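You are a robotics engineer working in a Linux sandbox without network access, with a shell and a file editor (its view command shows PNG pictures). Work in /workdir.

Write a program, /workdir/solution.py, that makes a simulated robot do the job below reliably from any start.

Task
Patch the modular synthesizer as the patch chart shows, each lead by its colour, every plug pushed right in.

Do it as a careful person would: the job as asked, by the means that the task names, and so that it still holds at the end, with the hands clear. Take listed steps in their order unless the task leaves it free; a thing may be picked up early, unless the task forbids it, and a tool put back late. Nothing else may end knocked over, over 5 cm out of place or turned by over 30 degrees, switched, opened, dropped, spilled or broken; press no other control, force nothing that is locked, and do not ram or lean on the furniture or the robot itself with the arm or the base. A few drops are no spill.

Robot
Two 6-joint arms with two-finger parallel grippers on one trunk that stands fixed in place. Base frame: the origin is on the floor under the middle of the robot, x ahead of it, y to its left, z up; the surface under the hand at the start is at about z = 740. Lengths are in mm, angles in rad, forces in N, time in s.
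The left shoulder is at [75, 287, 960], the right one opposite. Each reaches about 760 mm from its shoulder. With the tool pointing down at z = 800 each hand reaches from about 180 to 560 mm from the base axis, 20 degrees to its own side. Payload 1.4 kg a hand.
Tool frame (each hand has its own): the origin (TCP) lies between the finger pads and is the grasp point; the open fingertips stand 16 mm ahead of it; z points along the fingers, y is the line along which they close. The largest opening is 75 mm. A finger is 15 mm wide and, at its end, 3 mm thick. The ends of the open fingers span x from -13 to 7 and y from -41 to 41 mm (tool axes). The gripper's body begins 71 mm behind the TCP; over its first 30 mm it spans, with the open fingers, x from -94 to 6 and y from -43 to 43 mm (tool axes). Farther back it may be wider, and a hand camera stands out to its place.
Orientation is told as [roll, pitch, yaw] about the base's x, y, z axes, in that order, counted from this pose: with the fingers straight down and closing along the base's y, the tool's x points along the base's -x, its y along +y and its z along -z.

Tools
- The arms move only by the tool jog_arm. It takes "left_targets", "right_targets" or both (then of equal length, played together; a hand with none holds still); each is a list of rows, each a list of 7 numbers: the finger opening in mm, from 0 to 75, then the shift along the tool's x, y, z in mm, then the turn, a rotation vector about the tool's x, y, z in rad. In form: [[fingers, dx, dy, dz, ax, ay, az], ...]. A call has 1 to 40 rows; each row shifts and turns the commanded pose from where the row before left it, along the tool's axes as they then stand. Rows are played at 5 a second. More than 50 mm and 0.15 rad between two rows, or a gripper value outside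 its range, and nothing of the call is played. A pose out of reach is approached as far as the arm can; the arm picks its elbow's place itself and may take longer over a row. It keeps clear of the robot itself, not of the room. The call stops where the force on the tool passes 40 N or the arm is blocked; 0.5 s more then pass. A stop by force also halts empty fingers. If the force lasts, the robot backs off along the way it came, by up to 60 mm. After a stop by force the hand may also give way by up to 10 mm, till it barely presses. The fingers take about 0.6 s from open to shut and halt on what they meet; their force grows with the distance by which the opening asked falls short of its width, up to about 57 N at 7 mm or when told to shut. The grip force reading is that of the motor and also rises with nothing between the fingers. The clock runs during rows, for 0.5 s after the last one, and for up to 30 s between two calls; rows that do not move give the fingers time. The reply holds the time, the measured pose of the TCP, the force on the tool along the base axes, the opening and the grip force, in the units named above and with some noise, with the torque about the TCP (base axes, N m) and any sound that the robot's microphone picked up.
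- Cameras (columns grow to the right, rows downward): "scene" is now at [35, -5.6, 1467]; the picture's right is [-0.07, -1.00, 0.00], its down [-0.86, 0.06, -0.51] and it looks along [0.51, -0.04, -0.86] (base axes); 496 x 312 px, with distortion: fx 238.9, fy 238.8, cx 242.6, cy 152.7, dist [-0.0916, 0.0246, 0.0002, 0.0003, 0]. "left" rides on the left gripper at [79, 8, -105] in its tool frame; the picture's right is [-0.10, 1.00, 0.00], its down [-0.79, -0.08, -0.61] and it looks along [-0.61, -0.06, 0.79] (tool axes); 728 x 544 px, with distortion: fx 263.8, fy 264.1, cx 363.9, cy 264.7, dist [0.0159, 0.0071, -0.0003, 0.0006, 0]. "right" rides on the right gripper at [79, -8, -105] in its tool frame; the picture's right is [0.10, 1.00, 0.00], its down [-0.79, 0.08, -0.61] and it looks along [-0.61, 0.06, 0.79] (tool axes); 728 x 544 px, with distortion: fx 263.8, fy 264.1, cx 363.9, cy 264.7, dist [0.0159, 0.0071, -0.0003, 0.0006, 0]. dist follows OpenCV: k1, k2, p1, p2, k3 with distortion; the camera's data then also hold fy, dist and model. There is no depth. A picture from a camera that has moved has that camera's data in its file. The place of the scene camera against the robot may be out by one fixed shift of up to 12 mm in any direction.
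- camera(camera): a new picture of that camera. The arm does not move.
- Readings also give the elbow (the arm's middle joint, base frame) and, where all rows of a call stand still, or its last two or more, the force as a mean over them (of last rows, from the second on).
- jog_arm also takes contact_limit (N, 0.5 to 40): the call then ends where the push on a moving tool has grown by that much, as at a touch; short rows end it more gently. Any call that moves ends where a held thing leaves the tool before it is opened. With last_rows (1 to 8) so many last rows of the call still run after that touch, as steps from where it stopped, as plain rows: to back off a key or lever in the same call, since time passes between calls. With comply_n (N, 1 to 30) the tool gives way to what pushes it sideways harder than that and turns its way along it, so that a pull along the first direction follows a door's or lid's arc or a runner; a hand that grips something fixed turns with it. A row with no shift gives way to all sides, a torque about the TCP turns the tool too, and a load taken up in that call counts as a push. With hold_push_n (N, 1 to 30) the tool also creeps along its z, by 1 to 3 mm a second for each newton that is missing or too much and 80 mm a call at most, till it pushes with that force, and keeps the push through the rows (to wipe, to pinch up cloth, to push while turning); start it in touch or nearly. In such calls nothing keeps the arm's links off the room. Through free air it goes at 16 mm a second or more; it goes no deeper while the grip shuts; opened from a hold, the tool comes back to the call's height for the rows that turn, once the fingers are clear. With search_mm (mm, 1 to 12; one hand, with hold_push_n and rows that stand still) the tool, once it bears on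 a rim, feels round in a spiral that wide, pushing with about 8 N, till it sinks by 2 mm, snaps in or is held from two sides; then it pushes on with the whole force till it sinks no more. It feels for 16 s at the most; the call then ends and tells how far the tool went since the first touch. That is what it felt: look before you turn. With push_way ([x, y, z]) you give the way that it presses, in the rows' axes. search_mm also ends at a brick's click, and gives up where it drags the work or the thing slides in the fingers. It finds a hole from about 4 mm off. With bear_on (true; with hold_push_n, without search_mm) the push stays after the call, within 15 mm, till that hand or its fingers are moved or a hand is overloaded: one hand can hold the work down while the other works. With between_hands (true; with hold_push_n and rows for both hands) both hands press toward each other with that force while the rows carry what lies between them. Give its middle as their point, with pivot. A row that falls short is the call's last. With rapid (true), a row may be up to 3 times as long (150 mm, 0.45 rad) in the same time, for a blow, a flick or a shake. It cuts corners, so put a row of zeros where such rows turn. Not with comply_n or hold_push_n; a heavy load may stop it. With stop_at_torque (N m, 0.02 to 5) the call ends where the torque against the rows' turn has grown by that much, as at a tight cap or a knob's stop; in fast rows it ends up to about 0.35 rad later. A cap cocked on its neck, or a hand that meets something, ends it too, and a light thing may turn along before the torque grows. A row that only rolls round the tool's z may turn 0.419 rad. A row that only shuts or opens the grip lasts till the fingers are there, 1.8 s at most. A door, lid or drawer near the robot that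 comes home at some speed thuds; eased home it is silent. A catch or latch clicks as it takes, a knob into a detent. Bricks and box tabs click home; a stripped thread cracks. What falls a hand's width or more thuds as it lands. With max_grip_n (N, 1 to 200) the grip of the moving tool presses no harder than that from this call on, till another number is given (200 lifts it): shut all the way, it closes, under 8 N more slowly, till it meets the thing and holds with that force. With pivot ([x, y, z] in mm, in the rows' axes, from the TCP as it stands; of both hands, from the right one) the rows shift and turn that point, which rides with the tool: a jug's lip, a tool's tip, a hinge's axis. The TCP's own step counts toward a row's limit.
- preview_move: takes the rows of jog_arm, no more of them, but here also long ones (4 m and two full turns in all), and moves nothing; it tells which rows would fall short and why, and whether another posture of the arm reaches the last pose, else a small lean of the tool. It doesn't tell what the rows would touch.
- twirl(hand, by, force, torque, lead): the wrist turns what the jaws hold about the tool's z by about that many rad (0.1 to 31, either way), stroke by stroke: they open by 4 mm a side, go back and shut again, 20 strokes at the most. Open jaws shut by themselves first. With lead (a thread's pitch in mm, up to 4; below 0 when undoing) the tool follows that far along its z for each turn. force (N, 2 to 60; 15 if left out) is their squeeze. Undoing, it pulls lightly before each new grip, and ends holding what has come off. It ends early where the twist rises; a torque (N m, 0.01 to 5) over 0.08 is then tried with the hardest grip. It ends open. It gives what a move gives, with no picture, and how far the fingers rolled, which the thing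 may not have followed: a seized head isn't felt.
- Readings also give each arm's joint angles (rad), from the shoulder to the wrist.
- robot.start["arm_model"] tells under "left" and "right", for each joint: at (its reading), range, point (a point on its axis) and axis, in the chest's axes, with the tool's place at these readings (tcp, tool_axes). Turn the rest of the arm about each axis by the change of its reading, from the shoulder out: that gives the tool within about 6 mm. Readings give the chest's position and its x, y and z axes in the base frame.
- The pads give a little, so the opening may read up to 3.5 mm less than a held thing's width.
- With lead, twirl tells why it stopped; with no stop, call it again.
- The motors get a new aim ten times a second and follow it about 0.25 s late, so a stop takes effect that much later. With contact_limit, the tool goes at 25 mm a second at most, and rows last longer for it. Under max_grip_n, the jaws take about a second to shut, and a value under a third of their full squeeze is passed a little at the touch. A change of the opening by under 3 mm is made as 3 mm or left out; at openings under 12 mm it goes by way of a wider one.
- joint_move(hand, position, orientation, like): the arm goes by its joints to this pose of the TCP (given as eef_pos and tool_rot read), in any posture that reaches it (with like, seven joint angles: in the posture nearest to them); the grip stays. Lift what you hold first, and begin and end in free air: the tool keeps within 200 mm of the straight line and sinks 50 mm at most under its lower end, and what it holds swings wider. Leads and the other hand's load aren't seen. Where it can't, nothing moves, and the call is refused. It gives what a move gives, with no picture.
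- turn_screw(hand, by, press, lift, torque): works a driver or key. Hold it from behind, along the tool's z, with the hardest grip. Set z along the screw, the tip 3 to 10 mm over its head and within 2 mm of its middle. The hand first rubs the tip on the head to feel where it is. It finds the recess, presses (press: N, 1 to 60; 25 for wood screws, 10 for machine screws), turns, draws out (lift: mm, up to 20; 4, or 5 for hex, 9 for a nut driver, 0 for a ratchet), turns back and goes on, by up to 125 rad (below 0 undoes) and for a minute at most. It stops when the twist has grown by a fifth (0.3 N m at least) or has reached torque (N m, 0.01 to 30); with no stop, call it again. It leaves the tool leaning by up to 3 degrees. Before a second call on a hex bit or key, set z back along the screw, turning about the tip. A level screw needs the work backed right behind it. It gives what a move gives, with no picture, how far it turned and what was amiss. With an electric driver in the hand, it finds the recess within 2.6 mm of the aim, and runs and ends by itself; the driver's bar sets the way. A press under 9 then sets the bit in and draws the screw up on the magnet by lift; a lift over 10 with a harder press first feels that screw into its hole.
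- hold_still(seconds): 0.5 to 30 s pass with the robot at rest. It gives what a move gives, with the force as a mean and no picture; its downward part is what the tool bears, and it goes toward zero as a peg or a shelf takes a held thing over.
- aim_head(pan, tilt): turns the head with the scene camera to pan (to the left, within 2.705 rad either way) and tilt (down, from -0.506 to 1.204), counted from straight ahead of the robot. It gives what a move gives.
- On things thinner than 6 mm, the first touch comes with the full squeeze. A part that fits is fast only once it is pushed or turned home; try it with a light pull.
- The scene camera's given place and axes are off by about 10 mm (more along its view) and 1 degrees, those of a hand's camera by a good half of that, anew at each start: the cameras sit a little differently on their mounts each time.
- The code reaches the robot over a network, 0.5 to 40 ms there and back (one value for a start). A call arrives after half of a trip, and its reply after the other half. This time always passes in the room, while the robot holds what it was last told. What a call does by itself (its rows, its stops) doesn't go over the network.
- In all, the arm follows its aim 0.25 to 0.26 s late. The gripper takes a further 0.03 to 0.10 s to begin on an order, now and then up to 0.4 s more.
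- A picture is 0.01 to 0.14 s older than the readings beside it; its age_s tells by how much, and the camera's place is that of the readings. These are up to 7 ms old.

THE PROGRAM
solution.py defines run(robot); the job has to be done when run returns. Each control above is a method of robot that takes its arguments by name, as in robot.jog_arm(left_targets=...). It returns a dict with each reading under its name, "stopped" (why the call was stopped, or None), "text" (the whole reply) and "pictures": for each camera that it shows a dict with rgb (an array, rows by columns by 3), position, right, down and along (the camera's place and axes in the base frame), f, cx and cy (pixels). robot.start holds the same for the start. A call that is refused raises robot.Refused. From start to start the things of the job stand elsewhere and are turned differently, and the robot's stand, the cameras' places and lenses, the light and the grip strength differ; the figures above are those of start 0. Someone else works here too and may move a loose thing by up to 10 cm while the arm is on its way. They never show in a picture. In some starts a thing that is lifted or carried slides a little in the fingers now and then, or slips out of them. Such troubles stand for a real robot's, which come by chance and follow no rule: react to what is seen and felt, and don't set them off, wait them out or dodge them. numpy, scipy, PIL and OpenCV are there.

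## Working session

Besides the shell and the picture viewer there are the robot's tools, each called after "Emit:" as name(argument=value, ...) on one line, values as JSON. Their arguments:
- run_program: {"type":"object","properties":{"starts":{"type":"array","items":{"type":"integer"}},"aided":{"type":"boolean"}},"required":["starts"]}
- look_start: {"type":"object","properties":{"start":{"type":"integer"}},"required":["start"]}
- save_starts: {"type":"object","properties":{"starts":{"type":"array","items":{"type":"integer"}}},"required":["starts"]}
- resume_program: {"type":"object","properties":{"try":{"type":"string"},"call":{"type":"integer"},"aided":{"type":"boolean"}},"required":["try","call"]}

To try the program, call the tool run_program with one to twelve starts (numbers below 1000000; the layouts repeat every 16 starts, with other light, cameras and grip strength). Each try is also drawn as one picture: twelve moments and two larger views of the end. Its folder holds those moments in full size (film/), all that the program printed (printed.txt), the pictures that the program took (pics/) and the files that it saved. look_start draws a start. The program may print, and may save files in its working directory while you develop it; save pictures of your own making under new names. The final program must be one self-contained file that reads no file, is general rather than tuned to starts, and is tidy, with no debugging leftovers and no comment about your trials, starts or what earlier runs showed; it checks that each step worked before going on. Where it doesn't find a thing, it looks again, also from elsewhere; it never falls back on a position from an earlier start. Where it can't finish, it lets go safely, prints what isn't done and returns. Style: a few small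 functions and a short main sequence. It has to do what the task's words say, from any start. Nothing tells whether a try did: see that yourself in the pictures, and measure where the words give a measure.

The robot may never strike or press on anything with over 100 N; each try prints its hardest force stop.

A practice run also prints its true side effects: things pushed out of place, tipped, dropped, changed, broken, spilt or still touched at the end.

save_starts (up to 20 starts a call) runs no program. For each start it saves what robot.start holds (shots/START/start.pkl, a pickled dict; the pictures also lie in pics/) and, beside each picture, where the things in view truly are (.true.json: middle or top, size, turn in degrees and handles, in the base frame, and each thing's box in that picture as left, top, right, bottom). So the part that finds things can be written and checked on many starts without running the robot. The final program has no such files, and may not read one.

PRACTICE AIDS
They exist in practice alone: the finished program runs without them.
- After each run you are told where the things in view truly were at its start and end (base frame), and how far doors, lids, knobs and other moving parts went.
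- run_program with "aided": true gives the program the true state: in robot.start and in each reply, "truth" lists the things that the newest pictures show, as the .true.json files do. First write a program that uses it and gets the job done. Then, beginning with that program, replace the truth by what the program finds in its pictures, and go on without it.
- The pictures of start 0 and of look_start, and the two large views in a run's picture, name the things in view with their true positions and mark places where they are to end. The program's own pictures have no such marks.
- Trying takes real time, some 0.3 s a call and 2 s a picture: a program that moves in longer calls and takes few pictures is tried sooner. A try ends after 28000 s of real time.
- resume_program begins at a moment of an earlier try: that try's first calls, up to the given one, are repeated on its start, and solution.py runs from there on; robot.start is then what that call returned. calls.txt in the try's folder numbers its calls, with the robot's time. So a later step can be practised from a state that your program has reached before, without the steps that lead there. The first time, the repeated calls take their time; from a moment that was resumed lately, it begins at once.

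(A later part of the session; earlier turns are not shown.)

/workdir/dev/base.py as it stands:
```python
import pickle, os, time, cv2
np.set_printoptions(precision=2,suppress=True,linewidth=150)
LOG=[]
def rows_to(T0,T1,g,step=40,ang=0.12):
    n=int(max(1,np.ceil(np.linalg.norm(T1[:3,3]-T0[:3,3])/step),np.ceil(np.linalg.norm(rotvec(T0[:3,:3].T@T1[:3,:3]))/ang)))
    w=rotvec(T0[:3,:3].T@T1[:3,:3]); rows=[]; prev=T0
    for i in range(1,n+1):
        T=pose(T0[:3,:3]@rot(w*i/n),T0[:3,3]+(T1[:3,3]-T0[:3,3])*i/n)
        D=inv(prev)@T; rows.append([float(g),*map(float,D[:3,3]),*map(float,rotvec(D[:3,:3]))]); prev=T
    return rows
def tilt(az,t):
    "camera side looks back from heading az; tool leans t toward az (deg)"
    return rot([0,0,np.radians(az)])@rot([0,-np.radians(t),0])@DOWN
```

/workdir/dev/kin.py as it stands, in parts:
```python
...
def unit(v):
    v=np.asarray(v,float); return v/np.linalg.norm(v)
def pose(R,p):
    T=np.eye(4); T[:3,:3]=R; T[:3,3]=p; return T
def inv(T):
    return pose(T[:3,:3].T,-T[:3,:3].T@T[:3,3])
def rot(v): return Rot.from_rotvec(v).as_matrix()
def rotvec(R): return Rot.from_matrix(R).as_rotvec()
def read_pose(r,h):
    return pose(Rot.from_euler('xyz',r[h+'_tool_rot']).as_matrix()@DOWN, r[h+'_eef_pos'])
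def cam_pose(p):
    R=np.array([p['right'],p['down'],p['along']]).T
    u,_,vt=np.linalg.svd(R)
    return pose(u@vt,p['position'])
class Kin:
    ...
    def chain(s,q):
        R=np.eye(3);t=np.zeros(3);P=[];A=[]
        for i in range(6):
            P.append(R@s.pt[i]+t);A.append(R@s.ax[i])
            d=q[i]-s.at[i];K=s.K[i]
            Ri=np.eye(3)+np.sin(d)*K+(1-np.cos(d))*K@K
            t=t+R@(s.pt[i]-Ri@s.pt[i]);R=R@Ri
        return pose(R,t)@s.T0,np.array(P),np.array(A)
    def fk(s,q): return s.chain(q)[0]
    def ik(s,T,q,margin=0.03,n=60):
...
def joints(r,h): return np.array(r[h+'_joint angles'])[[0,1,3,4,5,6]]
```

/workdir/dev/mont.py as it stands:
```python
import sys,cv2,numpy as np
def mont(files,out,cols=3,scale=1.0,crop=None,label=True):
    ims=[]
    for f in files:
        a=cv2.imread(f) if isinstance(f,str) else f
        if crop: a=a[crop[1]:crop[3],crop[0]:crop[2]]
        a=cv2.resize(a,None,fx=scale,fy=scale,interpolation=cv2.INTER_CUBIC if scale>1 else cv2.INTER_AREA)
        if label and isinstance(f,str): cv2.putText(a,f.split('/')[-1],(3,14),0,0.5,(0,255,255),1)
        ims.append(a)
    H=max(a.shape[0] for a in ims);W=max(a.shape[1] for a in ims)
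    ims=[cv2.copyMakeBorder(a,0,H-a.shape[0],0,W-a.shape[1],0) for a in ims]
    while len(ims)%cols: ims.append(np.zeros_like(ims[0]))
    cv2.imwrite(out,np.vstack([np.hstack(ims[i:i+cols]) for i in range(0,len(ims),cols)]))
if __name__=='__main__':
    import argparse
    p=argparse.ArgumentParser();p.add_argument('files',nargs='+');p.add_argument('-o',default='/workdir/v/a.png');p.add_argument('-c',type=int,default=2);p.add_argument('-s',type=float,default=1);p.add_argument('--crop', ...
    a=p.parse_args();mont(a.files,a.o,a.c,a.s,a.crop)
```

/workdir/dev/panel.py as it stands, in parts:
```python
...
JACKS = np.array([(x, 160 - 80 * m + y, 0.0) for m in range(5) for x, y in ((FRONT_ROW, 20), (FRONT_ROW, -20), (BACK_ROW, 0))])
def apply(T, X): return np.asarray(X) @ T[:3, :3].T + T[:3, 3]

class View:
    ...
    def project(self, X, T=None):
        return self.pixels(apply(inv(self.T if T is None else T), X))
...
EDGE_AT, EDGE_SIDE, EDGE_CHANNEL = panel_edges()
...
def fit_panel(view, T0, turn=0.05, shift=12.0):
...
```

View /workdir/v/a.png

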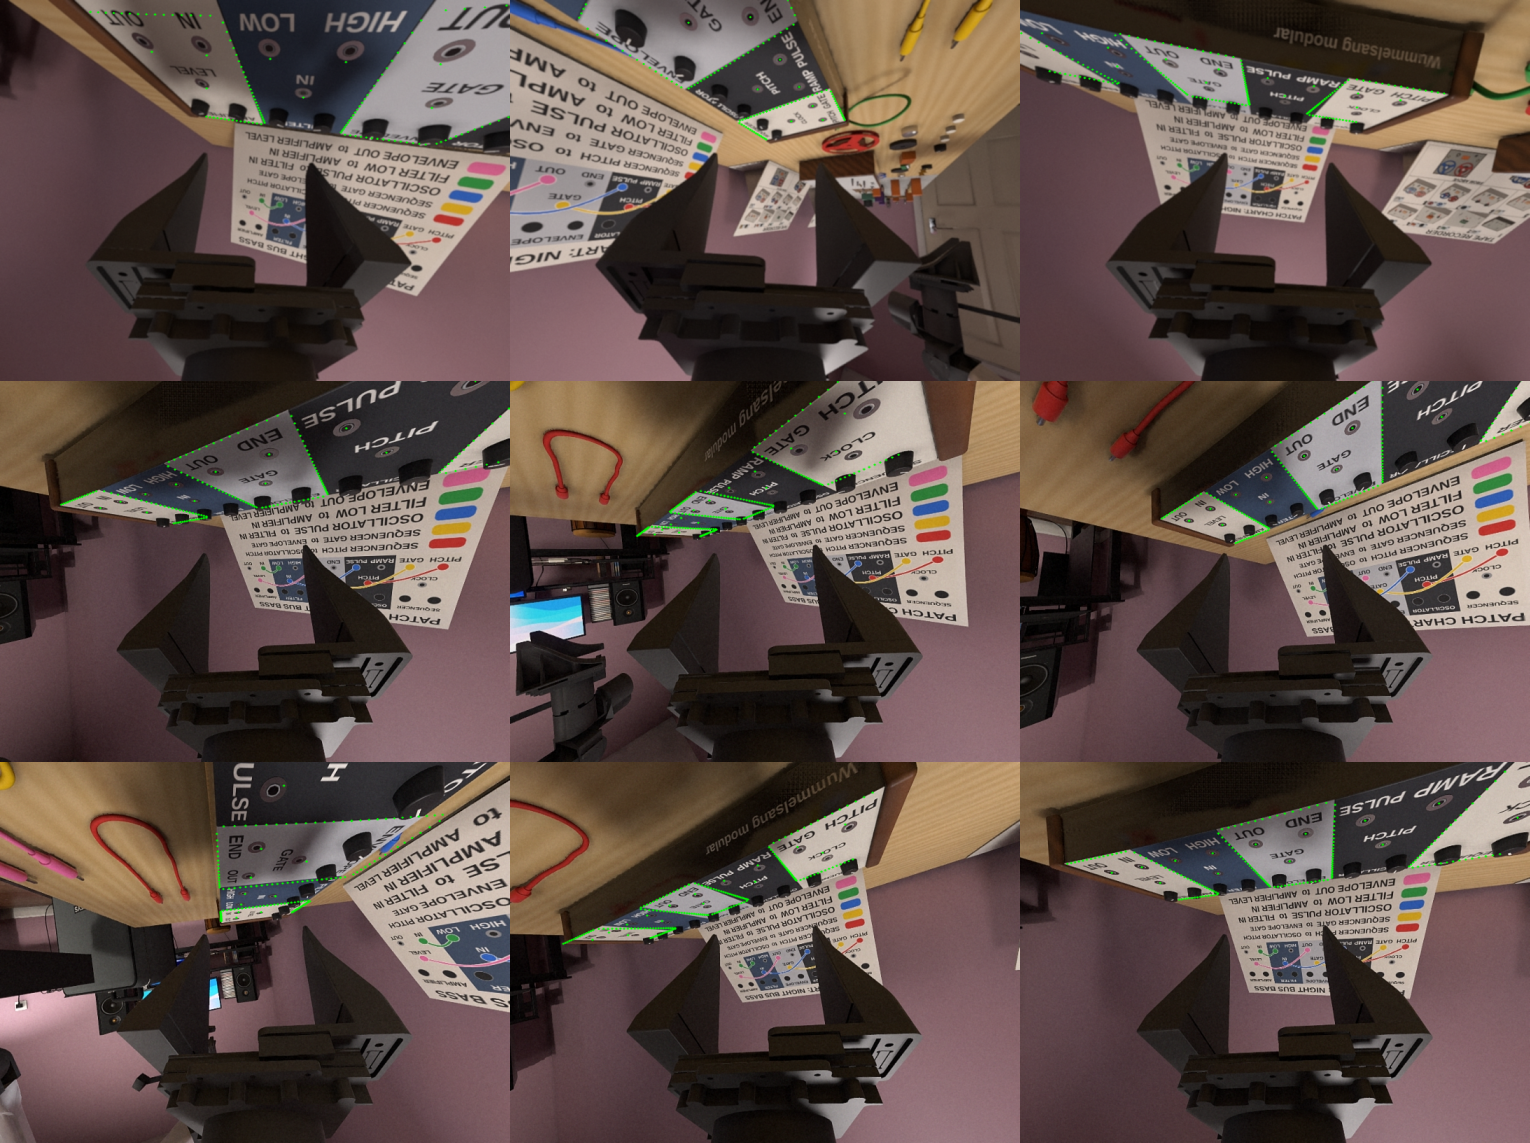

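```bash
cd /workdir; cat > dev/m3.py <<'EOF'
exec(open('dev/kin.py').read()); exec(open('dev/base.py').read()); exec(open('dev/panel.py').read())
from scipy.optimize import least_squares
import sys
start,out=pickle.load(open(sys.argv[1],'rb'))
def grav(k,q):
    F,P,A=k.chain(q)
    coms=[(1,(P[1]+P[2])/2,1.47),(2,(P[2]+P[3])/2,1.0),(3,(P[3]+P[4])/2,0.47),(4,(P[4]+P[5])/2,0.4),(5,apply(F,[-30,0,-95]),0.75)]
    return np.array([sum(m*9.81e-3*np.cross(c-P[j],[0,0,-1])@A[j] for l,c,m in coms if l>=j) for j in range(6)])
for h in ['right','left']:
    k=Kin(start,h); D=[o for o in out if o[0]==h]
    Q=np.array([o[1] for o in D]); dq=np.sign(np.diff(Q,axis=0,prepend=Q[:1]))
    good=np.array([o[4]>0.62*o[5] and o[6]>=4 for o in D])
    G=np.array([grav(k,q) for q in Q])
    CT=np.mean([inv(k.fk(o[1]))@o[2] for o in D],0); u,_,vt=np.linalg.svd(CT[:3,:3]); CT[:3,:3]=u@vt
    feats={'off':np.ones_like(Q),'flex':G,'dir':dq,'sgn':np.tanh(G/0.1),'lin':Q-Q.mean(0),'quad':(Q-Q.mean(0))**2}
    for use in [[],['off'],['off','flex'],['off','flex','dir'],['off','flex','sgn'],['off','flex','lin'],['off','flex','dir','sgn','lin','quad']]:
        def res(x):
            o_=[]
            for i in np.where(good)[0]:
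                q=Q[i]+sum(feats[f][i]*x[9+6*n:15+6*n] for n,f in enumerate(use))
                M=k.fk(q)@CT@pose(rot(x[:3]),x[3:6]); T=D[i][3]
                o_.append(np.r_[np.degrees(rotvec(M[:3,:3]@T[:3,:3].T))*3,M[:3,3]-T[:3,3]-x[6:9]])
            return np.r_[np.concatenate(o_),x[:3]/0.02,x[3:6]/6,x[6:8]/1,x[8]/3,x[9:]/0.1]
        r=least_squares(res,np.zeros(9+6*len(use)),loss='soft_l1',f_scale=1.0,x_scale='jac')
        e=r.fun[:6*good.sum()].reshape(-1,6)
        print(h,good.sum(),use,'rms',np.sqrt((e**2).mean(0))/[3,3,3,1,1,1],'cam',np.degrees(r.x[:3]),r.x[3:6],'S',r.x[6:9])
        if len(use)>=2:
            for n,f in enumerate(use): print('      ',f,np.degrees(r.x[9+6*n:15+6*n]))
EOF
python3 dev/m3.py dev/cal1.pkl
```

```text
right 45 [] rms [1.09 0.96 0.29 1.31 2.   1.67] cam [ 1.22  1.1  -3.12] [-6.74  5.99  3.2 ] S [-2.28 -0.1   6.22]
right 45 ['off'] rms [0.24 0.37 0.22 1.13 1.08 1.23] cam [-0.17 -0.44 -0.34] [-1.32  4.63  4.18] S [-8.53  1.25  1.54]
right 45 ['off', 'flex'] rms [0.23 0.37 0.21 1.13 1.05 1.15] cam [-0.2  -0.43 -0.33] [-1.24  4.66  4.09] S [-9.58  0.94  3.71]
       off [ 0.71 -0.71  1.5   1.42  0.96 -2.4 ]
       flex [ 0.    0.06 -0.17  0.11  0.39 -0.14]
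right 45 ['off', 'flex', 'dir'] rms [0.22 0.36 0.15 1.04 0.82 1.13] cam [-0.12 -0.42 -0.33] [-1.24  5.8   3.53] S [-7.56  1.6   3.39]
       off [ 0.68  0.2   0.52  1.43  0.93 -2.41]
       flex [-0.    0.02 -0.09 -0.07 -0.42 -1.44]
       dir [-0.15 -0.01  0.03  0.   -0.15 -0.08]
right 45 ['off', 'flex', 'sgn'] rms [0.23 0.37 0.21 1.14 1.05 1.15] cam [-0.21 -0.43 -0.33] [-1.24  4.68  4.11] S [-9.54  0.99  3.56]
       off [ 0.71 -0.33  0.76  0.95  0.95 -2.39]
       flex [ 0.    0.06 -0.17  0.08 -0.93 -0.  ]
       sgn [ 0.   -0.33  0.76  0.46  0.24 -0.07]
right 45 ['off', 'flex', 'lin'] rms [0.22 0.36 0.18 1.1  1.07 1.15] cam [-0.04 -0.37 -0.29] [-1.31  5.24  3.27] S [-8.35  1.04  1.18]
       off [ 0.65  2.42  0.44  0.14  1.1  -2.46]
       flex [ 0.   -0.19  0.03  0.87  1.62 -2.69]
       lin [-0.28  1.33 -0.    0.76  0.66 -0.21]
right 45 ['off', 'flex', 'dir', 'sgn', 'lin', 'quad'] rms [0.2  0.35 0.13 0.99 0.75 1.05] cam [ 0.04 -0.4  -0.31] [-1.27  4.51  4.22] S [-7.89  1.1   0.64]
       off [ 0.64  0.8   0.27  1.02  1.04 -2.43]
       flex [-0.   -0.12 -0.    0.73 -1.27 -0.04]
       dir [-0.19 -0.02  0.03  0.   -0.17 -0.04]
       sgn [ 0.    0.8   0.27 -0.67  0.27 -0.45]
       lin [ 0.48  0.88  0.01  0.64  0.56 -0.12]
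       quad [ 0.94 -0.19  0.27 -0.34 -0.28 -0.06]
left 39 [] rms [0.66 1.23 0.23 0.92 1.14 1.72] cam [1.28 0.66 1.21] [-0.37 -2.6  -1.1 ] S [ 0.22 -1.86  4.78]
left 39 ['off'] rms [0.2  0.2  0.18 0.66 0.92 0.97] cam [ 0.24 -0.15 -0.12] [ 0.1  -2.1  -1.94] S [-1.11  2.93  0.82]
left 39 ['off', 'flex'] rms [0.13 0.22 0.17 0.69 0.78 0.79] cam [ 0.05 -0.15 -0.15] [ 0.36 -2.41 -1.37] S [-0.87  4.    2.02]
       off [-0.12  0.06 -1.91  0.75  1.35 -0.31]
       flex [-0.    0.03  0.32  0.52  0.69  0.01]
left 39 ['off', 'flex', 'dir'] rms [0.13 0.21 0.16 0.67 0.66 0.75] cam [-0.01 -0.15 -0.15] [ 0.43 -2.   -1.71] S [-0.69  3.73  1.91]
       off [-0.11  0.36 -2.1   0.8   1.37 -0.3 ]
       flex [-0.    0.02  0.32  0.49  1.03  0.25]
       dir [-0.08  0.02  0.03  0.   -0.01  0.02]
left 39 ['off', 'flex', 'sgn'] rms [0.13 0.22 0.17 0.69 0.78 0.79] cam [ 0.03 -0.15 -0.14] [ 0.36 -2.36 -1.34] S [-0.85  4.01  2.03]
       off [-0.13  0.04 -0.99  0.25  1.34 -0.31]
       flex [-0.    0.03  0.32  0.53  0.14 -0.01]
       sgn [ 0.    0.04 -0.99  0.5   0.13  0.01]
left 39 ['off', 'flex', 'lin'] rms [0.16 0.2  0.17 0.67 0.75 0.67] cam [-0.13 -0.11 -0.11] [ 0.24 -2.01 -1.2 ] S [-0.47  2.17  1.83]
       off [-0.    1.68 -4.14  1.45  1.29 -0.18]
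       flex [ 0.   -0.07  0.58  0.15 -0.18  0.78]
       lin [-0.48  1.    0.53  0.05 -0.65  0.13]
left 39 ['off', 'flex', 'dir', 'sgn', 'lin', 'quad'] rms [0.15 0.2  0.17 0.59 0.62 0.64] cam [ 0.04 -0.11 -0.1 ] [ 0.27 -1.09 -2.04] S [-0.41  1.58  2.32]
       off [ 0.05 -0.58 -0.93  0.5   1.38 -0.31]
       flex [-0.    0.18  0.18  0.21  0.59  0.06]
       dir [-0.07  0.01  0.01  0.02 -0.02  0.01]
       sgn [ 0.   -0.58 -0.93  0.68  0.09  0.69]
       lin [-0.39 -0.8   0.41  0.16  0.01  0.02]
       quad [-0.35  1.47 -0.1   0.    0.12  0.41]
```

```bash
cd /workdir
cat > dev/arm.py <<'EOF'
def link_torques(P, A, F):
    coms = [(1, (P[1] + P[2]) / 2, 1.47), (2, (P[2] + P[3]) / 2, 1.0), (3, (P[3] + P[4]) / 2, 0.47), (4, (P[4] + P[5]) / 2, 0.4), (5, apply(F, [-30, 0, -95]), 0.75)]
    return np.array([sum(m * 9.81e-3 * np.cross(c - P[j], [0, 0, -1]) @ A[j] for l, c, m in coms if l >= j) for j in range(6)])
TIP = np.array([0.0, 0, 16])
class Arm:
    def __init__(s, robot, h):
        s.robot, s.h = robot, h
        s.kin = Kin(robot.start, h); s.r = robot.start
        s.cmd = read_pose(s.r, h); s.gap = 75.0
        s.mount0 = inv(s.cmd) @ cam_pose(s.r['pictures'][h])
        s.x = np.zeros(16)
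        s.P = np.diag(np.r_[0.012, 0.015, 0.02, 0.03, 0.03, 0.03, [0.012] * 3, [4.0] * 3, 0.02, 12, 12, 5] ** 2)
        s.S0 = np.eye(4); s.pics = []
    @property
    def q(s): return joints(s.r, s.h)
    def panel(s, x=None):
        x = s.x if x is None else x
        return s.S0 @ pose(rot([0, 0, x[12]]), x[13:16])
    def mount(s, x=None):
        x = s.x if x is None else x
        return s.mount0 @ pose(rot(x[6:9]), x[9:12])
    def tool(s, q=None, x=None):
        x = s.x if x is None else x
        return inv(s.panel(x)) @ s.kin.fk((s.q if q is None else q) + x[:6])
    def cam(s, x=None): return s.tool(None, x) @ s.mount(x)
    def update(s, residual, R):
        x = s.x.copy()
        for _ in range(3):
            r = residual(x); H = np.stack([(r - residual(x + d)) / 1e-5 for d in 1e-5 * np.eye(len(x))], 1)
            K = s.P @ H.T @ np.linalg.inv(H @ s.P @ H.T + R)
            x = s.x + K @ (r + H @ (x - s.x))
        s.x, s.P = x, s.P - K @ H @ s.P
    def look(s, turn=0.02, shift=5.0, learn=True):
        rp = s.robot.camera(camera=s.h); s.rp = rp
        v = View(rp['pictures'][s.h], s.cam()); v.free[370:, 120:590] = 0
        for tri in ([(292,218),(120,378),(280,378)],[(444,230),(436,410),(590,378)]) if s.h=='right' else ([(292,245),(165,385),(298,420)],[(436,233),(590,385),(450,385)]):
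            if s.gap > 70: cv2.fillPoly(v.free,[np.array(tri)],0)
        T, n, m, nh, cov = fit_panel(v, v.T, turn, shift)
        res = lambda x: (lambda C: np.r_[rotvec(T[:3, :3] @ C[:3, :3].T), T[:3, 3] - C[:3, 3]])(s.cam(x))
        ok = n > 0.55 * m and n > 40
        print(' look', s.h, n, m, nh, res(s.x) * np.repeat([57.3, 1], 3), ok)
        LOG.append(('look', s.h, s.r, rp, s.cam(), T, ok, s.x.copy()))
        if ok:
            if learn: s.update(res, cov + np.diag(np.repeat([0.004, 0.8], 3) ** 2))
            v.T = T
        v.ok = ok
        return v
    def jog(s, rows, **kw):
        for i in range(0, len(rows), 40): s.r = s.robot.jog_arm(**{s.h + '_targets': rows[i:i + 40]}, **kw)
        if s.r['stopped']: print('STOPPED', s.r['stopped'])
        return s.r
    def raw(s, T, gap=None, step=40, **kw):
        s.gap = s.gap if gap is None else gap
        s.jog(rows_to(s.cmd, T, s.gap, step), **kw); s.cmd = T
        LOG.append(('move', s.h, s.r, s.kin.ik(T, s.q, 0)[0]))
        if s.r['stopped']: s.cmd = read_pose(s.r, s.h)
    def nominal(s, T):
        q, e = s.kin.ik(s.panel() @ T, s.q + s.x[:6], 0.0)
        if e > 1: print('IK FAIL', e)
        return s.kin.fk(q - s.x[:6])
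    def go(s, T, gap=None, **kw): s.raw(s.nominal(T), gap, **kw)
    def settle(s, T, tol=0.7, n=6):
        N = s.nominal(T)
        for i in range(n):
            M = read_pose(s.r, s.h); e = apply(N, TIP) - apply(M, TIP); w = rotvec(N[:3, :3] @ M[:3, :3].T)
            if np.linalg.norm(e) < tol and np.linalg.norm(w) < 0.01: break
            s.raw(pose(rot(0.8 * w) @ s.cmd[:3, :3], s.cmd[:3, 3] + 0.8 * (N[:3, 3] - M[:3, 3])))
        M = read_pose(s.r, s.h)
        print(' settle', i, apply(N, TIP) - apply(M, TIP))
    def calibrate(s):
        side = 1 if s.h == 'left' else -1
        for i, (az, t, y, d) in enumerate([(-20, 15, 30, 280), (-50, 5, 60, 230), (20, 0, 120, 210), (-10, 50, 40, 200), (-45, 55, -60, 200), (20, 45, 120, 200), (-85, -5, 100, 200), (55, 0, 150, 220)]):
            R = tilt(az * side, t); C = R @ s.mount()[:3, :3]
            cp = np.array([-20, y * side, 0]) - d * C @ unit([0, -0.45 - t / 150, 1])
            T = pose(R, cp - R @ s.mount()[:3, 3]); T[2, 3] = max(T[2, 3], 70)
            s.go(T, 75); v = s.look(*((0.05, 12) if i < 3 else (0.025, 7))); s.pics.append(v.img)
def truth(r, name):
    return [t for t in r['truth'] if name in t['name']]
EOF
cat dev/kin.py dev/base.py dev/panel.py dev/arm.py > solution.py; cat >> solution.py <<'EOF'
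def run(robot):
    A={h:Arm(robot,h) for h in ['left','right']}
    park={'left':pose(tilt(0,0),[300,450,980]),'right':pose(tilt(0,0),[300,-450,980])}
    for h in park: A[h].raw(park[h]); A[h].S0=pose(np.eye(3),[521,-94,786])
    robot.aim_head(pan=0.0,tilt=0.95)
    for h in ['left','right']:
        a=A[h]; a.calibrate(); print(np.degrees(a.x[:9]),a.x[9:12],a.x[12:])
        cv2.imwrite(f'sil_{h}.png',np.percentile(a.pics,70,axis=0)[...,::-1])
        if h=='left': a.raw(park[h])
    a=A['right']; rng=np.random.default_rng(1)
    T=pose(tilt(10,58),[-39,-60,50])
    for k in range(8):
        T[:3,3]+=rng.normal(size=3)*(2 if k%2 else 6); a.go(T,11) if k%2==0 else None; a.settle(T); a.look(learn=False)
    pickle.dump((robot.start,LOG),open('log.pkl','wb'))
EOF
```

```text
(no output)
```

Emit:
run_program(starts=[1], aided=true)

```text
start 1: the program ran to its end; ended at 87 s after 90 calls; force stops 0; side effects: none; picture: runs/006_start1/film.png
truly, at the start (base frame, mm): red patch lead middle [388.0, -167.0, 743.0]; red plug middle [406.0, -262.0, 745.0], turned 178.0 degrees; red plug middle [364.0, -261.0, 745.0], turned 178.0 degrees; yellow patch lead middle [347.0, -24.0, 743.0]; yellow plug middle [348.0, 73.0, 745.0], turned -14.0 degrees; yellow plug middle [389.0, 63.0, 745.0], turned -14.0 degrees; blue patch lead middle [624.0, -79.0, 743.0]; blue plug middle [678.0, -160.0, 745.0], turned -158.0 degrees; blue plug middle [639.0, -175.0, 745.0], turned -158.0 degrees; green patch lead middle [443.0, 138.0, 765.0]; green plug middle [487.0, 208.0, 745.0], turned -32.0 degrees; green plug middle [522.0, 185.0, 745.0], turned -32.0 degrees; pink patch lead middle [288.0, -70.0, 743.0]; pink plug middle [312.0, -164.0,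 745.0], turned -177.0 degrees; pink plug middle [270.0, -165.0, 745.0], turned -178.0 degrees; speed knob middle [308.0, 465.0, 748.0], turned -40.0 degrees
truly, at the end (base frame, mm): red patch lead middle [388.0, -167.0, 743.0]; red plug middle [364.0, -261.0, 745.0], turned 178.0 degrees; yellow patch lead middle [347.0, -24.0, 743.0]; yellow plug middle [348.0, 73.0, 745.0], turned -14.0 degrees; yellow plug middle [389.0, 63.0, 745.0], turned -14.0 degrees; blue patch lead middle [624.0, -79.0, 743.0]; pink patch lead middle [288.0, -70.0, 743.0]; pink plug middle [312.0, -164.0, 745.0], turned -177.0 degrees; pink plug middle [270.0, -165.0, 745.0], turned -178.0 degrees; modular synthesizer middle [521.0, -94.0, 770.0], turned -90.0 degrees; patch chart middle [810.0, -92.0, 873.0], turned -90.0 degrees; full reel middle [490.0, 319.0, 746.0], turned -90.0 degrees; reel nut middle [375.0, 310.0, 748.0], turned -90.0 degrees; roller cap middle [310.0, 348.0, 746.0], turned -90.0 degrees; reel platter middle [383.0, 400.0, 745.0], turned -90.0 degrees
IK FAIL 52.16852504076034
 look left 180 182 15 [ 1.95  0.73  0.29 -0.99  1.57 -4.55] True
IK FAIL 70.61251907182051
 look left 156 161 11 [ 0.12 -0.12 -0.05  0.45 -0.02  1.09] True
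IK FAIL 41.228807717582164
 look left 106 146 11 [-0.13 -0.11 -0.16 -1.58 -1.91 -0.23] True
 look left 117 165 13 [ 0.3   0.07 -0.15 -1.5   1.07 -2.93] True
 look left 89 91 5 [ 0.49  0.    0.02  0.24 -0.56 -2.01] True
 look left 65 109 0 [  0.26  -4.38   0.76 -23.09  -5.03  -6.86] True
IK FAIL 48.46283306198354
 look left 110 154 11 [-0.46 -0.26  0.09 -5.28 10.02 -4.76] True
IK FAIL 58.93052538482047
 look left 132 166 11 [-0.05  0.02 -0.34 -3.56  1.49 -2.06] True
[-1.54  1.67 -0.92  0.83  1.81  0.11 -0.12 -1.16  0.11] [  6.41   2.24 -11.13] [ 0.01 10.73 18.26  5.58]
[ WARN:0@13.626] global loadsave.cpp:1063 imwrite_ Unsupported depth image for selected encoder is fallbacked to CV_8U.
 look right 160 177 10 [-1.8   1.12  2.74 12.84 -6.11 -1.83] True
 look right 140 155 9 [-0.07 -0.08  0.24 -0.04  4.07  0.22] True
 look right 115 119 9 [ 0.29 -0.24  0.25  0.3   0.43 -3.05] True
 look right 145 181 10 [-0.78  0.47 -0.69  0.11  1.12  1.15] True
 look right 115 152 6 [ 0.26  0.22 -0.47 -0.67 -0.91  0.19] True
 look right 84 101 8 [-0.08 -0.14  0.32 -1.75  0.15 -0.77] True
 look right 101 105 8 [ 0.62 -0.31 -0.26 -0.71  0.38 -1.04] True
 look right 51 55 5 [ 0.1   0.48  0.35  0.3   0.17 -0.82] True
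[ 0.21  0.92  0.24  0.6   0.83 -2.08 -0.11 -0.21 -0.4 ] [-1.96  4.06  1.68] [-0.01 -6.58 -1.55 -0.21]
 settle 5 [-1.38  0.12 -0.2 ]
 look right 125 167 0 [-0.05 -0.19 -0.11  3.32 -0.24  0.72] True
 settle 5 [ 1.13  0.   -0.11]
 look right 123 168 0 [-0.05 -0.23 -0.04  2.98  0.25  0.38] True
 settle 5 [-0.63  0.12  1.12]
 look right 120 168 0 [-0.06 -0.15 -0.19  2.99 -0.63 -0.24] True
 settle 3 [-0.57  0.05  0.12]
 look right 125 168 0 [-0.06 -0.12 -0.06  2.83  0.02 -0.26] True
 settle 5 [-1.07 -0.74 -0.61]
 look right 120 170 0 [-0.15 -0.03 -0.09  2.7  -0.58  0.81] True
 settle 4 [ 0.15 -0.08  0.46]
 look right 121 171 0 [-0.06  0.08  0.17  2.12  0.86  1.32] True
 settle 5 [-0.8  -1.79 -0.87]
 look right 121 172 0 [-0.03 -0.04 -0.04  3.1  -0.49  1.12] True
 settle 5 [-0.15 -0.35 -0.26]
 look right 122 174 0 [-0.13  0.11 -0.03  2.02 -0.53  0.48] True
```

```bash
cd /workdir; cat > dev/m4.py <<'EOF'
exec(open('dev/kin.py').read()); exec(open('dev/base.py').read()); exec(open('dev/panel.py').read())
start,L=pickle.load(open('runs/006_start1/log.pkl','rb'))
prev={}
for e in L:
    if e[0]=='move':
        h=e[1]; q=joints(e[2],h)
        if h in prev and h=='right': print('dq',np.round((q-prev[h][0])*1000).astype(int),'dcmd',np.round((e[3]-prev[h][1])*1000).astype(int),'cmd-q',np.round((e[3]-q)*1000).astype(int))
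        prev[h]=(q,e[3])
e=[e for e in L if e[0]=='look'][-1]
v=View(e[3]['pictures']['right']); T=e[5]
Z=3
img=cv2.resize(v.rgb[...,::-1],None,fx=Z,fy=Z,interpolation=cv2.INTER_CUBIC)
for p in np.vstack([v.project(EDGE_AT,T),v.project(JACKS,T)]): cv2.circle(img,tuple(np.rint(((p+0.5)*Z-0.5)*8).astype(int)),8,(0,255,0),-1,cv2.LINE_AA,3)
sil=np.hstack([cv2.resize(cv2.imread(f'runs/006_start1/sil_{h}.png')[190:300,250:480],None,fx=3.9,fy=3.9,interpolation=cv2.INTER_CUBIC) for h in ['left','right']])
cv2.imwrite('v/a.png',np.vstack([img[100:800,200:200+sil.shape[1]],sil])); print(T)
EOF
python3 dev/m4.py | head -40
```

```text
dq [ 753  321 -398 -136  -21  476] dcmd [ 874  551 -744  -68   10  524] cmd-q [ 117  236 -354   75   26   44]
dq [  -2  190 -106   82  -44 -469] dcmd [  -6  265 -289  184  -65 -479] cmd-q [ 113  311 -537  177    5   34]
dq [-279  103  -74   47   46  928] dcmd [-257  100  -89   64   39  968] cmd-q [ 135  309 -552  195   -2   74]
dq [  335  -797  1215 -1249   171  -244] dcmd [  331  -912  1613 -1546   230  -297] cmd-q [ 131  194 -154 -102   57   21]
dq [  38   61   11 -163 -450 -349] dcmd [  25   82  -41 -135 -472 -362] cmd-q [ 118  216 -207  -74   35    8]
dq [-133   -9 -116  379  705  672] dcmd [-121  -22 -108  422  725  725] cmd-q [ 130  203 -198  -31   55   61]
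dq [   65   600  -802   903  -374 -1589] dcmd [   51   652 -1021  1055  -412 -1614] cmd-q [ 116  255 -417  121   18   37]
dq [-445   47 -157   89  -36 1974] dcmd [-409  -45  -28   29  -71 2032] cmd-q [ 152  163 -288   61  -18   95]
dq [  419  -565  1359 -1816   137  -766] dcmd [  403  -504  1456 -1952   207  -843] cmd-q [ 137  224 -192  -75   53   18]
dq [ 103  194 -126  -90   27    4] dcmd [  80  170 -190  -18   18   -6] cmd-q [ 113  199 -256   -3   44    8]
dq [ 21  26 -52   1  15   7] dcmd [ 20  27 -62  19  17   5] cmd-q [ 112  200 -266   15   47    6]
dq [ 14   9 -16   0  13   7] dcmd [  8   4 -14  13   7   4] cmd-q [ 106  195 -264   28   41    4]
dq [ 0 -2 -5 18 -2  0] dcmd [ 0 -4  2 11  0  1] cmd-q [ 106  194 -257   21   42    5]
dq [-2  0  0  0  0  0] dcmd [ 0 -3  6 -1  1  1] cmd-q [ 108  191 -251   20   43    6]
dq [2 0 0 2 7 0] dcmd [ 1 -3  7 -4  2  1] cmd-q [ 107  188 -244   14   39    7]
dq [7 0 2 0 3 3] dcmd [ 6 -7 10 -2  1  4] cmd-q [ 106  180 -236   12   37    8]
dq [ 0 -4  7  1  0  0] dcmd [ 1 -8 10 -4 -2  1] cmd-q [ 106  177 -233    7   35   10]
dq [ 0 -7  3  0 -1  4] dcmd [ 0 -4  3 -5 -3  0] cmd-q [ 106  180 -233    2   33    6]
dq [ 0 -5  0  2  0  0] dcmd [ 0 -1  0 -2 -3 -2] cmd-q [ 106  184 -233   -1   31    3]
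dq [1 2 2 0 0 0] dcmd [ 0  3  0 -3 -1 -2] cmd-q [ 105  185 -236   -4   30    1]
dq [-1  0  0  0 -2  0] dcmd [-1  3 -2 -3  1 -1] cmd-q [ 104  188 -237   -8   33    0]
dq [-100 -220  204   54  -28   -6] dcmd [ -91 -197  241   11  -21    5] cmd-q [ 114  211 -200  -51   39   11]
dq [  68  154 -131  -40   10    2] dcmd [  64  158 -189   -5   10   -9] cmd-q [ 110  215 -258  -16   40    0]
dq [ 35  57 -69  -9  21   2] dcmd [ 26  46 -68   3  16  -1] cmd-q [ 101  204 -257   -4   35   -3]
dq [ 5  7 -2 -5  2  0] dcmd [ 6  1 -3 -1  5  4] cmd-q [ 102  199 -258    1   38    1]
dq [2 0 0 0 2 0] dcmd [ 4 -4  2  0  5  4] cmd-q [ 104  194 -256    1   40    5]
dq [ 4  0 -2  0  5  9] dcmd [ 2 -5  2  2  4  5] cmd-q [ 102  190 -252    3   39    2]
dq [ 0 -2  0  2  0 -2] dcmd [ 0 -4  2  2 -1  0] cmd-q [ 102  187 -250    3   38    3]
dq [0 0 0 2 0 0] dcmd [ 0 -5  0  5 -1 -1] cmd-q [ 102  182 -251    6   37    2]
dq [ 0 -1 -2  7  0  0] dcmd [ 1 -5  0  3  1  0] cmd-q [ 102  178 -249    2   37    2]
dq [-2 -6  0  0  0  0] dcmd [ 0 -4  2 -3 -1 -1] cmd-q [ 104  181 -247   -1   37    1]
dq [-121 -214  229   31  -45  -18] dcmd [-100 -183  270  -21  -35    0] cmd-q [ 125  212 -205  -53   47   20]
dq [  81  164 -148  -44   14    7] dcmd [  70  161 -195   -5   14   -5] cmd-q [ 115  209 -252  -14   47    7]
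dq [ 33  45 -51  -8  22   4] dcmd [ 26  40 -58   3  20   2] cmd-q [ 108  203 -259   -3   45    5]
dq [  9   5 -10   1  11   3] dcmd [ 8  4 -7  0  7  5] cmd-q [ 106  202 -256   -4   41    7]
dq [ 3  0  0 -3  3  6] dcmd [ 2 -2  2  1  2  5] cmd-q [ 105  201 -254    0   40    7]
dq [4 0 0 0 4 1] dcmd [ 0 -2  3  0 -3  0] cmd-q [ 101  199 -251    0   34    6]
dq [-2  0  0  0 -4  2] dcmd [-2 -2  4 -1 -4 -1] cmd-q [ 101  197 -247   -1   33    3]
dq [0 0 0 0 2 0] dcmd [-2  2  0  0 -3 -2] cmd-q [  99  199 -247   -1   28    0]
dq [-4  0  1 -2 -7 -3] dcmd [-3  1  1 -1 -7 -3] cmd-q [ 100  200 -248    0   28    1]
```

View /workdir/v/a.png

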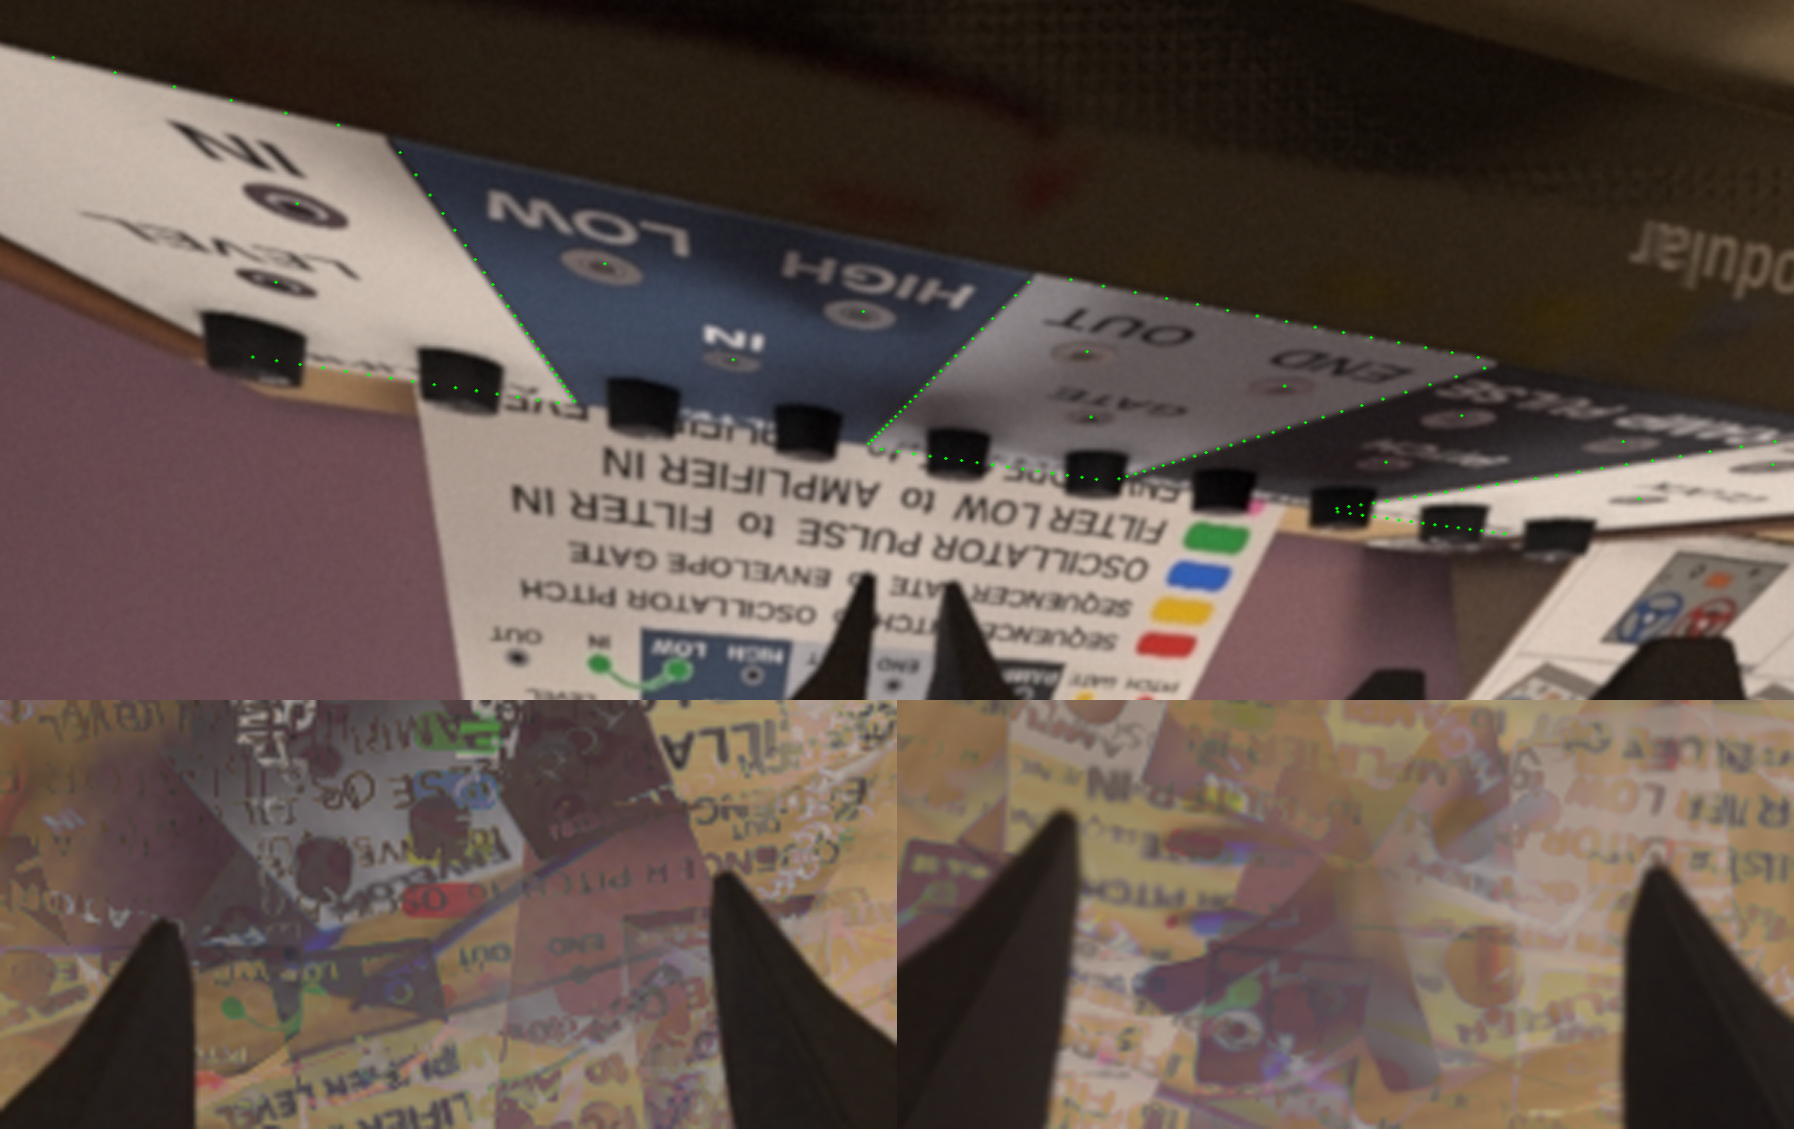

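```bash
cd /workdir; cat > dev/m5.py <<'EOF'
exec(open('dev/kin.py').read()); exec(open('dev/base.py').read()); exec(open('dev/panel.py').read())
start,L=pickle.load(open('runs/006_start1/log.pkl','rb'))
n=0
for e in L:
    if e[0]=='move':
        h=e[1]; q=joints(e[2],h); n+=1
        extra=[l for l in e[2]['text'].split('\n') if not l.startswith(('left_','right_','chest','head','time'))]
        if n<16: print(h,e[3],'cmd-q',np.round((e[3]-q)*1000).astype(int),extra)
print([k for k in e[2].keys()])
EOF
python3 dev/m5.py
```

```text
left [-0.49  0.19  1.62  1.33  1.57 -0.49] cmd-q [-4  8 11 -5 -9 -8] ["left joints allow a turn about the tool's z of: [1.571, -2.618]"]
right [-0.49  0.19  1.62  1.33  1.57 -0.49] cmd-q [-4  6 -8  8 -5 -3] ["right joints allow a turn about the tool's z of: [2.618, -1.571]"]
left [0.7  0.95 0.6  1.28 1.66 0.34] cmd-q [3 4 3 6 9 5] ["left joints allow a turn about the tool's z of: [2.443, -1.745]"]
left [ 0.67  1.05  0.6   1.27  1.54 -0.2 ] cmd-q [ -6   8   9  -4 -12  -9] ["left joints allow a turn about the tool's z of: [1.92, -2.269]"]
left [0.45 1.09 0.59 1.29 1.55 0.81] cmd-q [ -3 -21  26 -14   0  10] ["left joints allow a turn about the tool's z of: [0.175, -1.222]"]
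left [0.81 0.61 1.47 0.28 2.03 0.45] cmd-q [  5 -16  15 -23  10  -9] ["left joints allow a turn about the tool's z of: [2.443, -1.571]"]
left [0.82 0.69 1.41 0.06 1.58 0.03] cmd-q [  0  14  -9  -9 -14  -6] ["left joints allow a turn about the tool's z of: [2.094, -1.92]"]
left [0.73 0.67 1.28 0.71 2.22 0.92] cmd-q [-3 10 -9 11  9 11] ["left joints allow a turn about the tool's z of: [2.967, -1.047]"]
left [ 0.71  1.2   0.44  1.3   1.59 -0.78] cmd-q [  7  16 -30  16  -7  -6] ["left joints allow a turn about the tool's z of: [1.222, 0.0]"]
left [0.35 1.06 0.54 1.44 1.54 1.29] cmd-q [-343 -171  209   77  -62 1931] ["left hand out of reach, approached as far as the arm can: row 2 (row 2: the arm can't take that pose from this posture; short by 3.0 mm and 0.052 rad)", "left joints allow a turn about the tool's z of: [0.0, 0.0]"]
left [-0.49  0.19  1.62  1.33  1.57 -0.49] cmd-q [-1172 -1065  1320   -50   -29   151] ["left hand out of reach, approached as far as the arm can: row 1 (row 1: the arm can't take that pose from this posture; short by 37.0 mm and 0.087 rad)", "left joints allow a turn about the tool's z of: [1.396, 0.0]"]
right [0.39 0.74 0.88 1.27 1.58 0.04] cmd-q [ 117  236 -354   75   26   44] ['right hand out of reach, approached as far as the arm can: row 9 (row 9: the arm would meet the other arm; short by 37.0 mm and 0.035 rad)', "right joints allow a turn about the tool's z of: [2.094, -2.094]"]
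right [ 0.38  1.    0.59  1.45  1.52 -0.44] cmd-q [ 113  311 -537  177    5   34] ["right joints allow a turn about the tool's z of: [2.618, -1.571]"]
right [0.12 1.1  0.5  1.51 1.56 0.53] cmd-q [ 135  309 -552  195   -2   74] ["right joints allow a turn about the tool's z of: [1.571, -2.618]"]
right [ 0.46  0.19  2.11 -0.03  1.79  0.23] cmd-q [ 131  194 -154 -102   57   21] ["right joints allow a turn about the tool's z of: [1.92, -2.269]"]
['stopped', 'text', 'time_s', 'left_eef_pos', 'left_tool_rot', 'left_wrist_force', 'left_ft_torque', 'left_finger_gap', 'left_gripper_force', 'left_joint angles', 'left_elbow', 'right_eef_pos', 'right_tool_rot', 'right_wrist_force', 'right_ft_torque', 'right_finger_gap', 'right_gripper_force', 'right_joint angles', 'right_elbow', "right joints allow a turn about the tool's z of", 'chest position', 'chest axes', 'head pan, tilt', 'truth', 'pictures']
```

```bash
cd /workdir
python3 - <<'EOF'
import cv2,numpy as np
for h in ['left','right']:
    g=cv2.imread(f'/workdir/runs/006_start1/sil_{h}.png').astype(float).max(2)
    for x0,x1 in [(280,305),(428,452)]:
        w=g[205:260,x0:x1]; m=w<62
        ys,xs=np.nonzero(m); t=ys.min(); print(h,'tip',xs[ys<=t+2].mean()+x0,t+205)
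import sys; sys.path.insert(0,'/workdir/dev')
EOF
python3 - <<'EOF'
import os; os.chdir('/workdir')
exec(open('dev/kin.py').read()); exec(open('dev/base.py').read()); exec(open('dev/panel.py').read())
start,L=pickle.load(open('runs/006_start1/log.pkl','rb'))
for h,x in [('left',[0.05*.01745,-.15*.01745,-.15*.01745,0.36,-2.41,-1.37]),('right',[-.003,-.0075,-.006,-1.3,4.6,4.1])]:
    M=inv(read_pose(start,h))@cam_pose(start['pictures'][h])@pose(rot(x[:3]),x[3:]); v=View(start['pictures'][h],M)
    print(h,M[:3,3],v.project(np.array([[0,-39,16],[0,39,16],[3,-39,16],[3,39,16],[0,0,0.]])).ravel())
EOF
```

```text
left tip 297.5 220
left tip 436.0 234
right tip 291.6923076923077 219
right tip 444.54545454545456 233
left [  81.68    8.23 -103.82] [294.41 254.85 435.87 243.79 293.01 250.43 436.27 239.08 363.84 267.51]
right [  72.44   -8.36 -104.27] [293.81 227.07 440.55 240.25 293.43 221.97 442.13 235.48 368.36 251.17]
```

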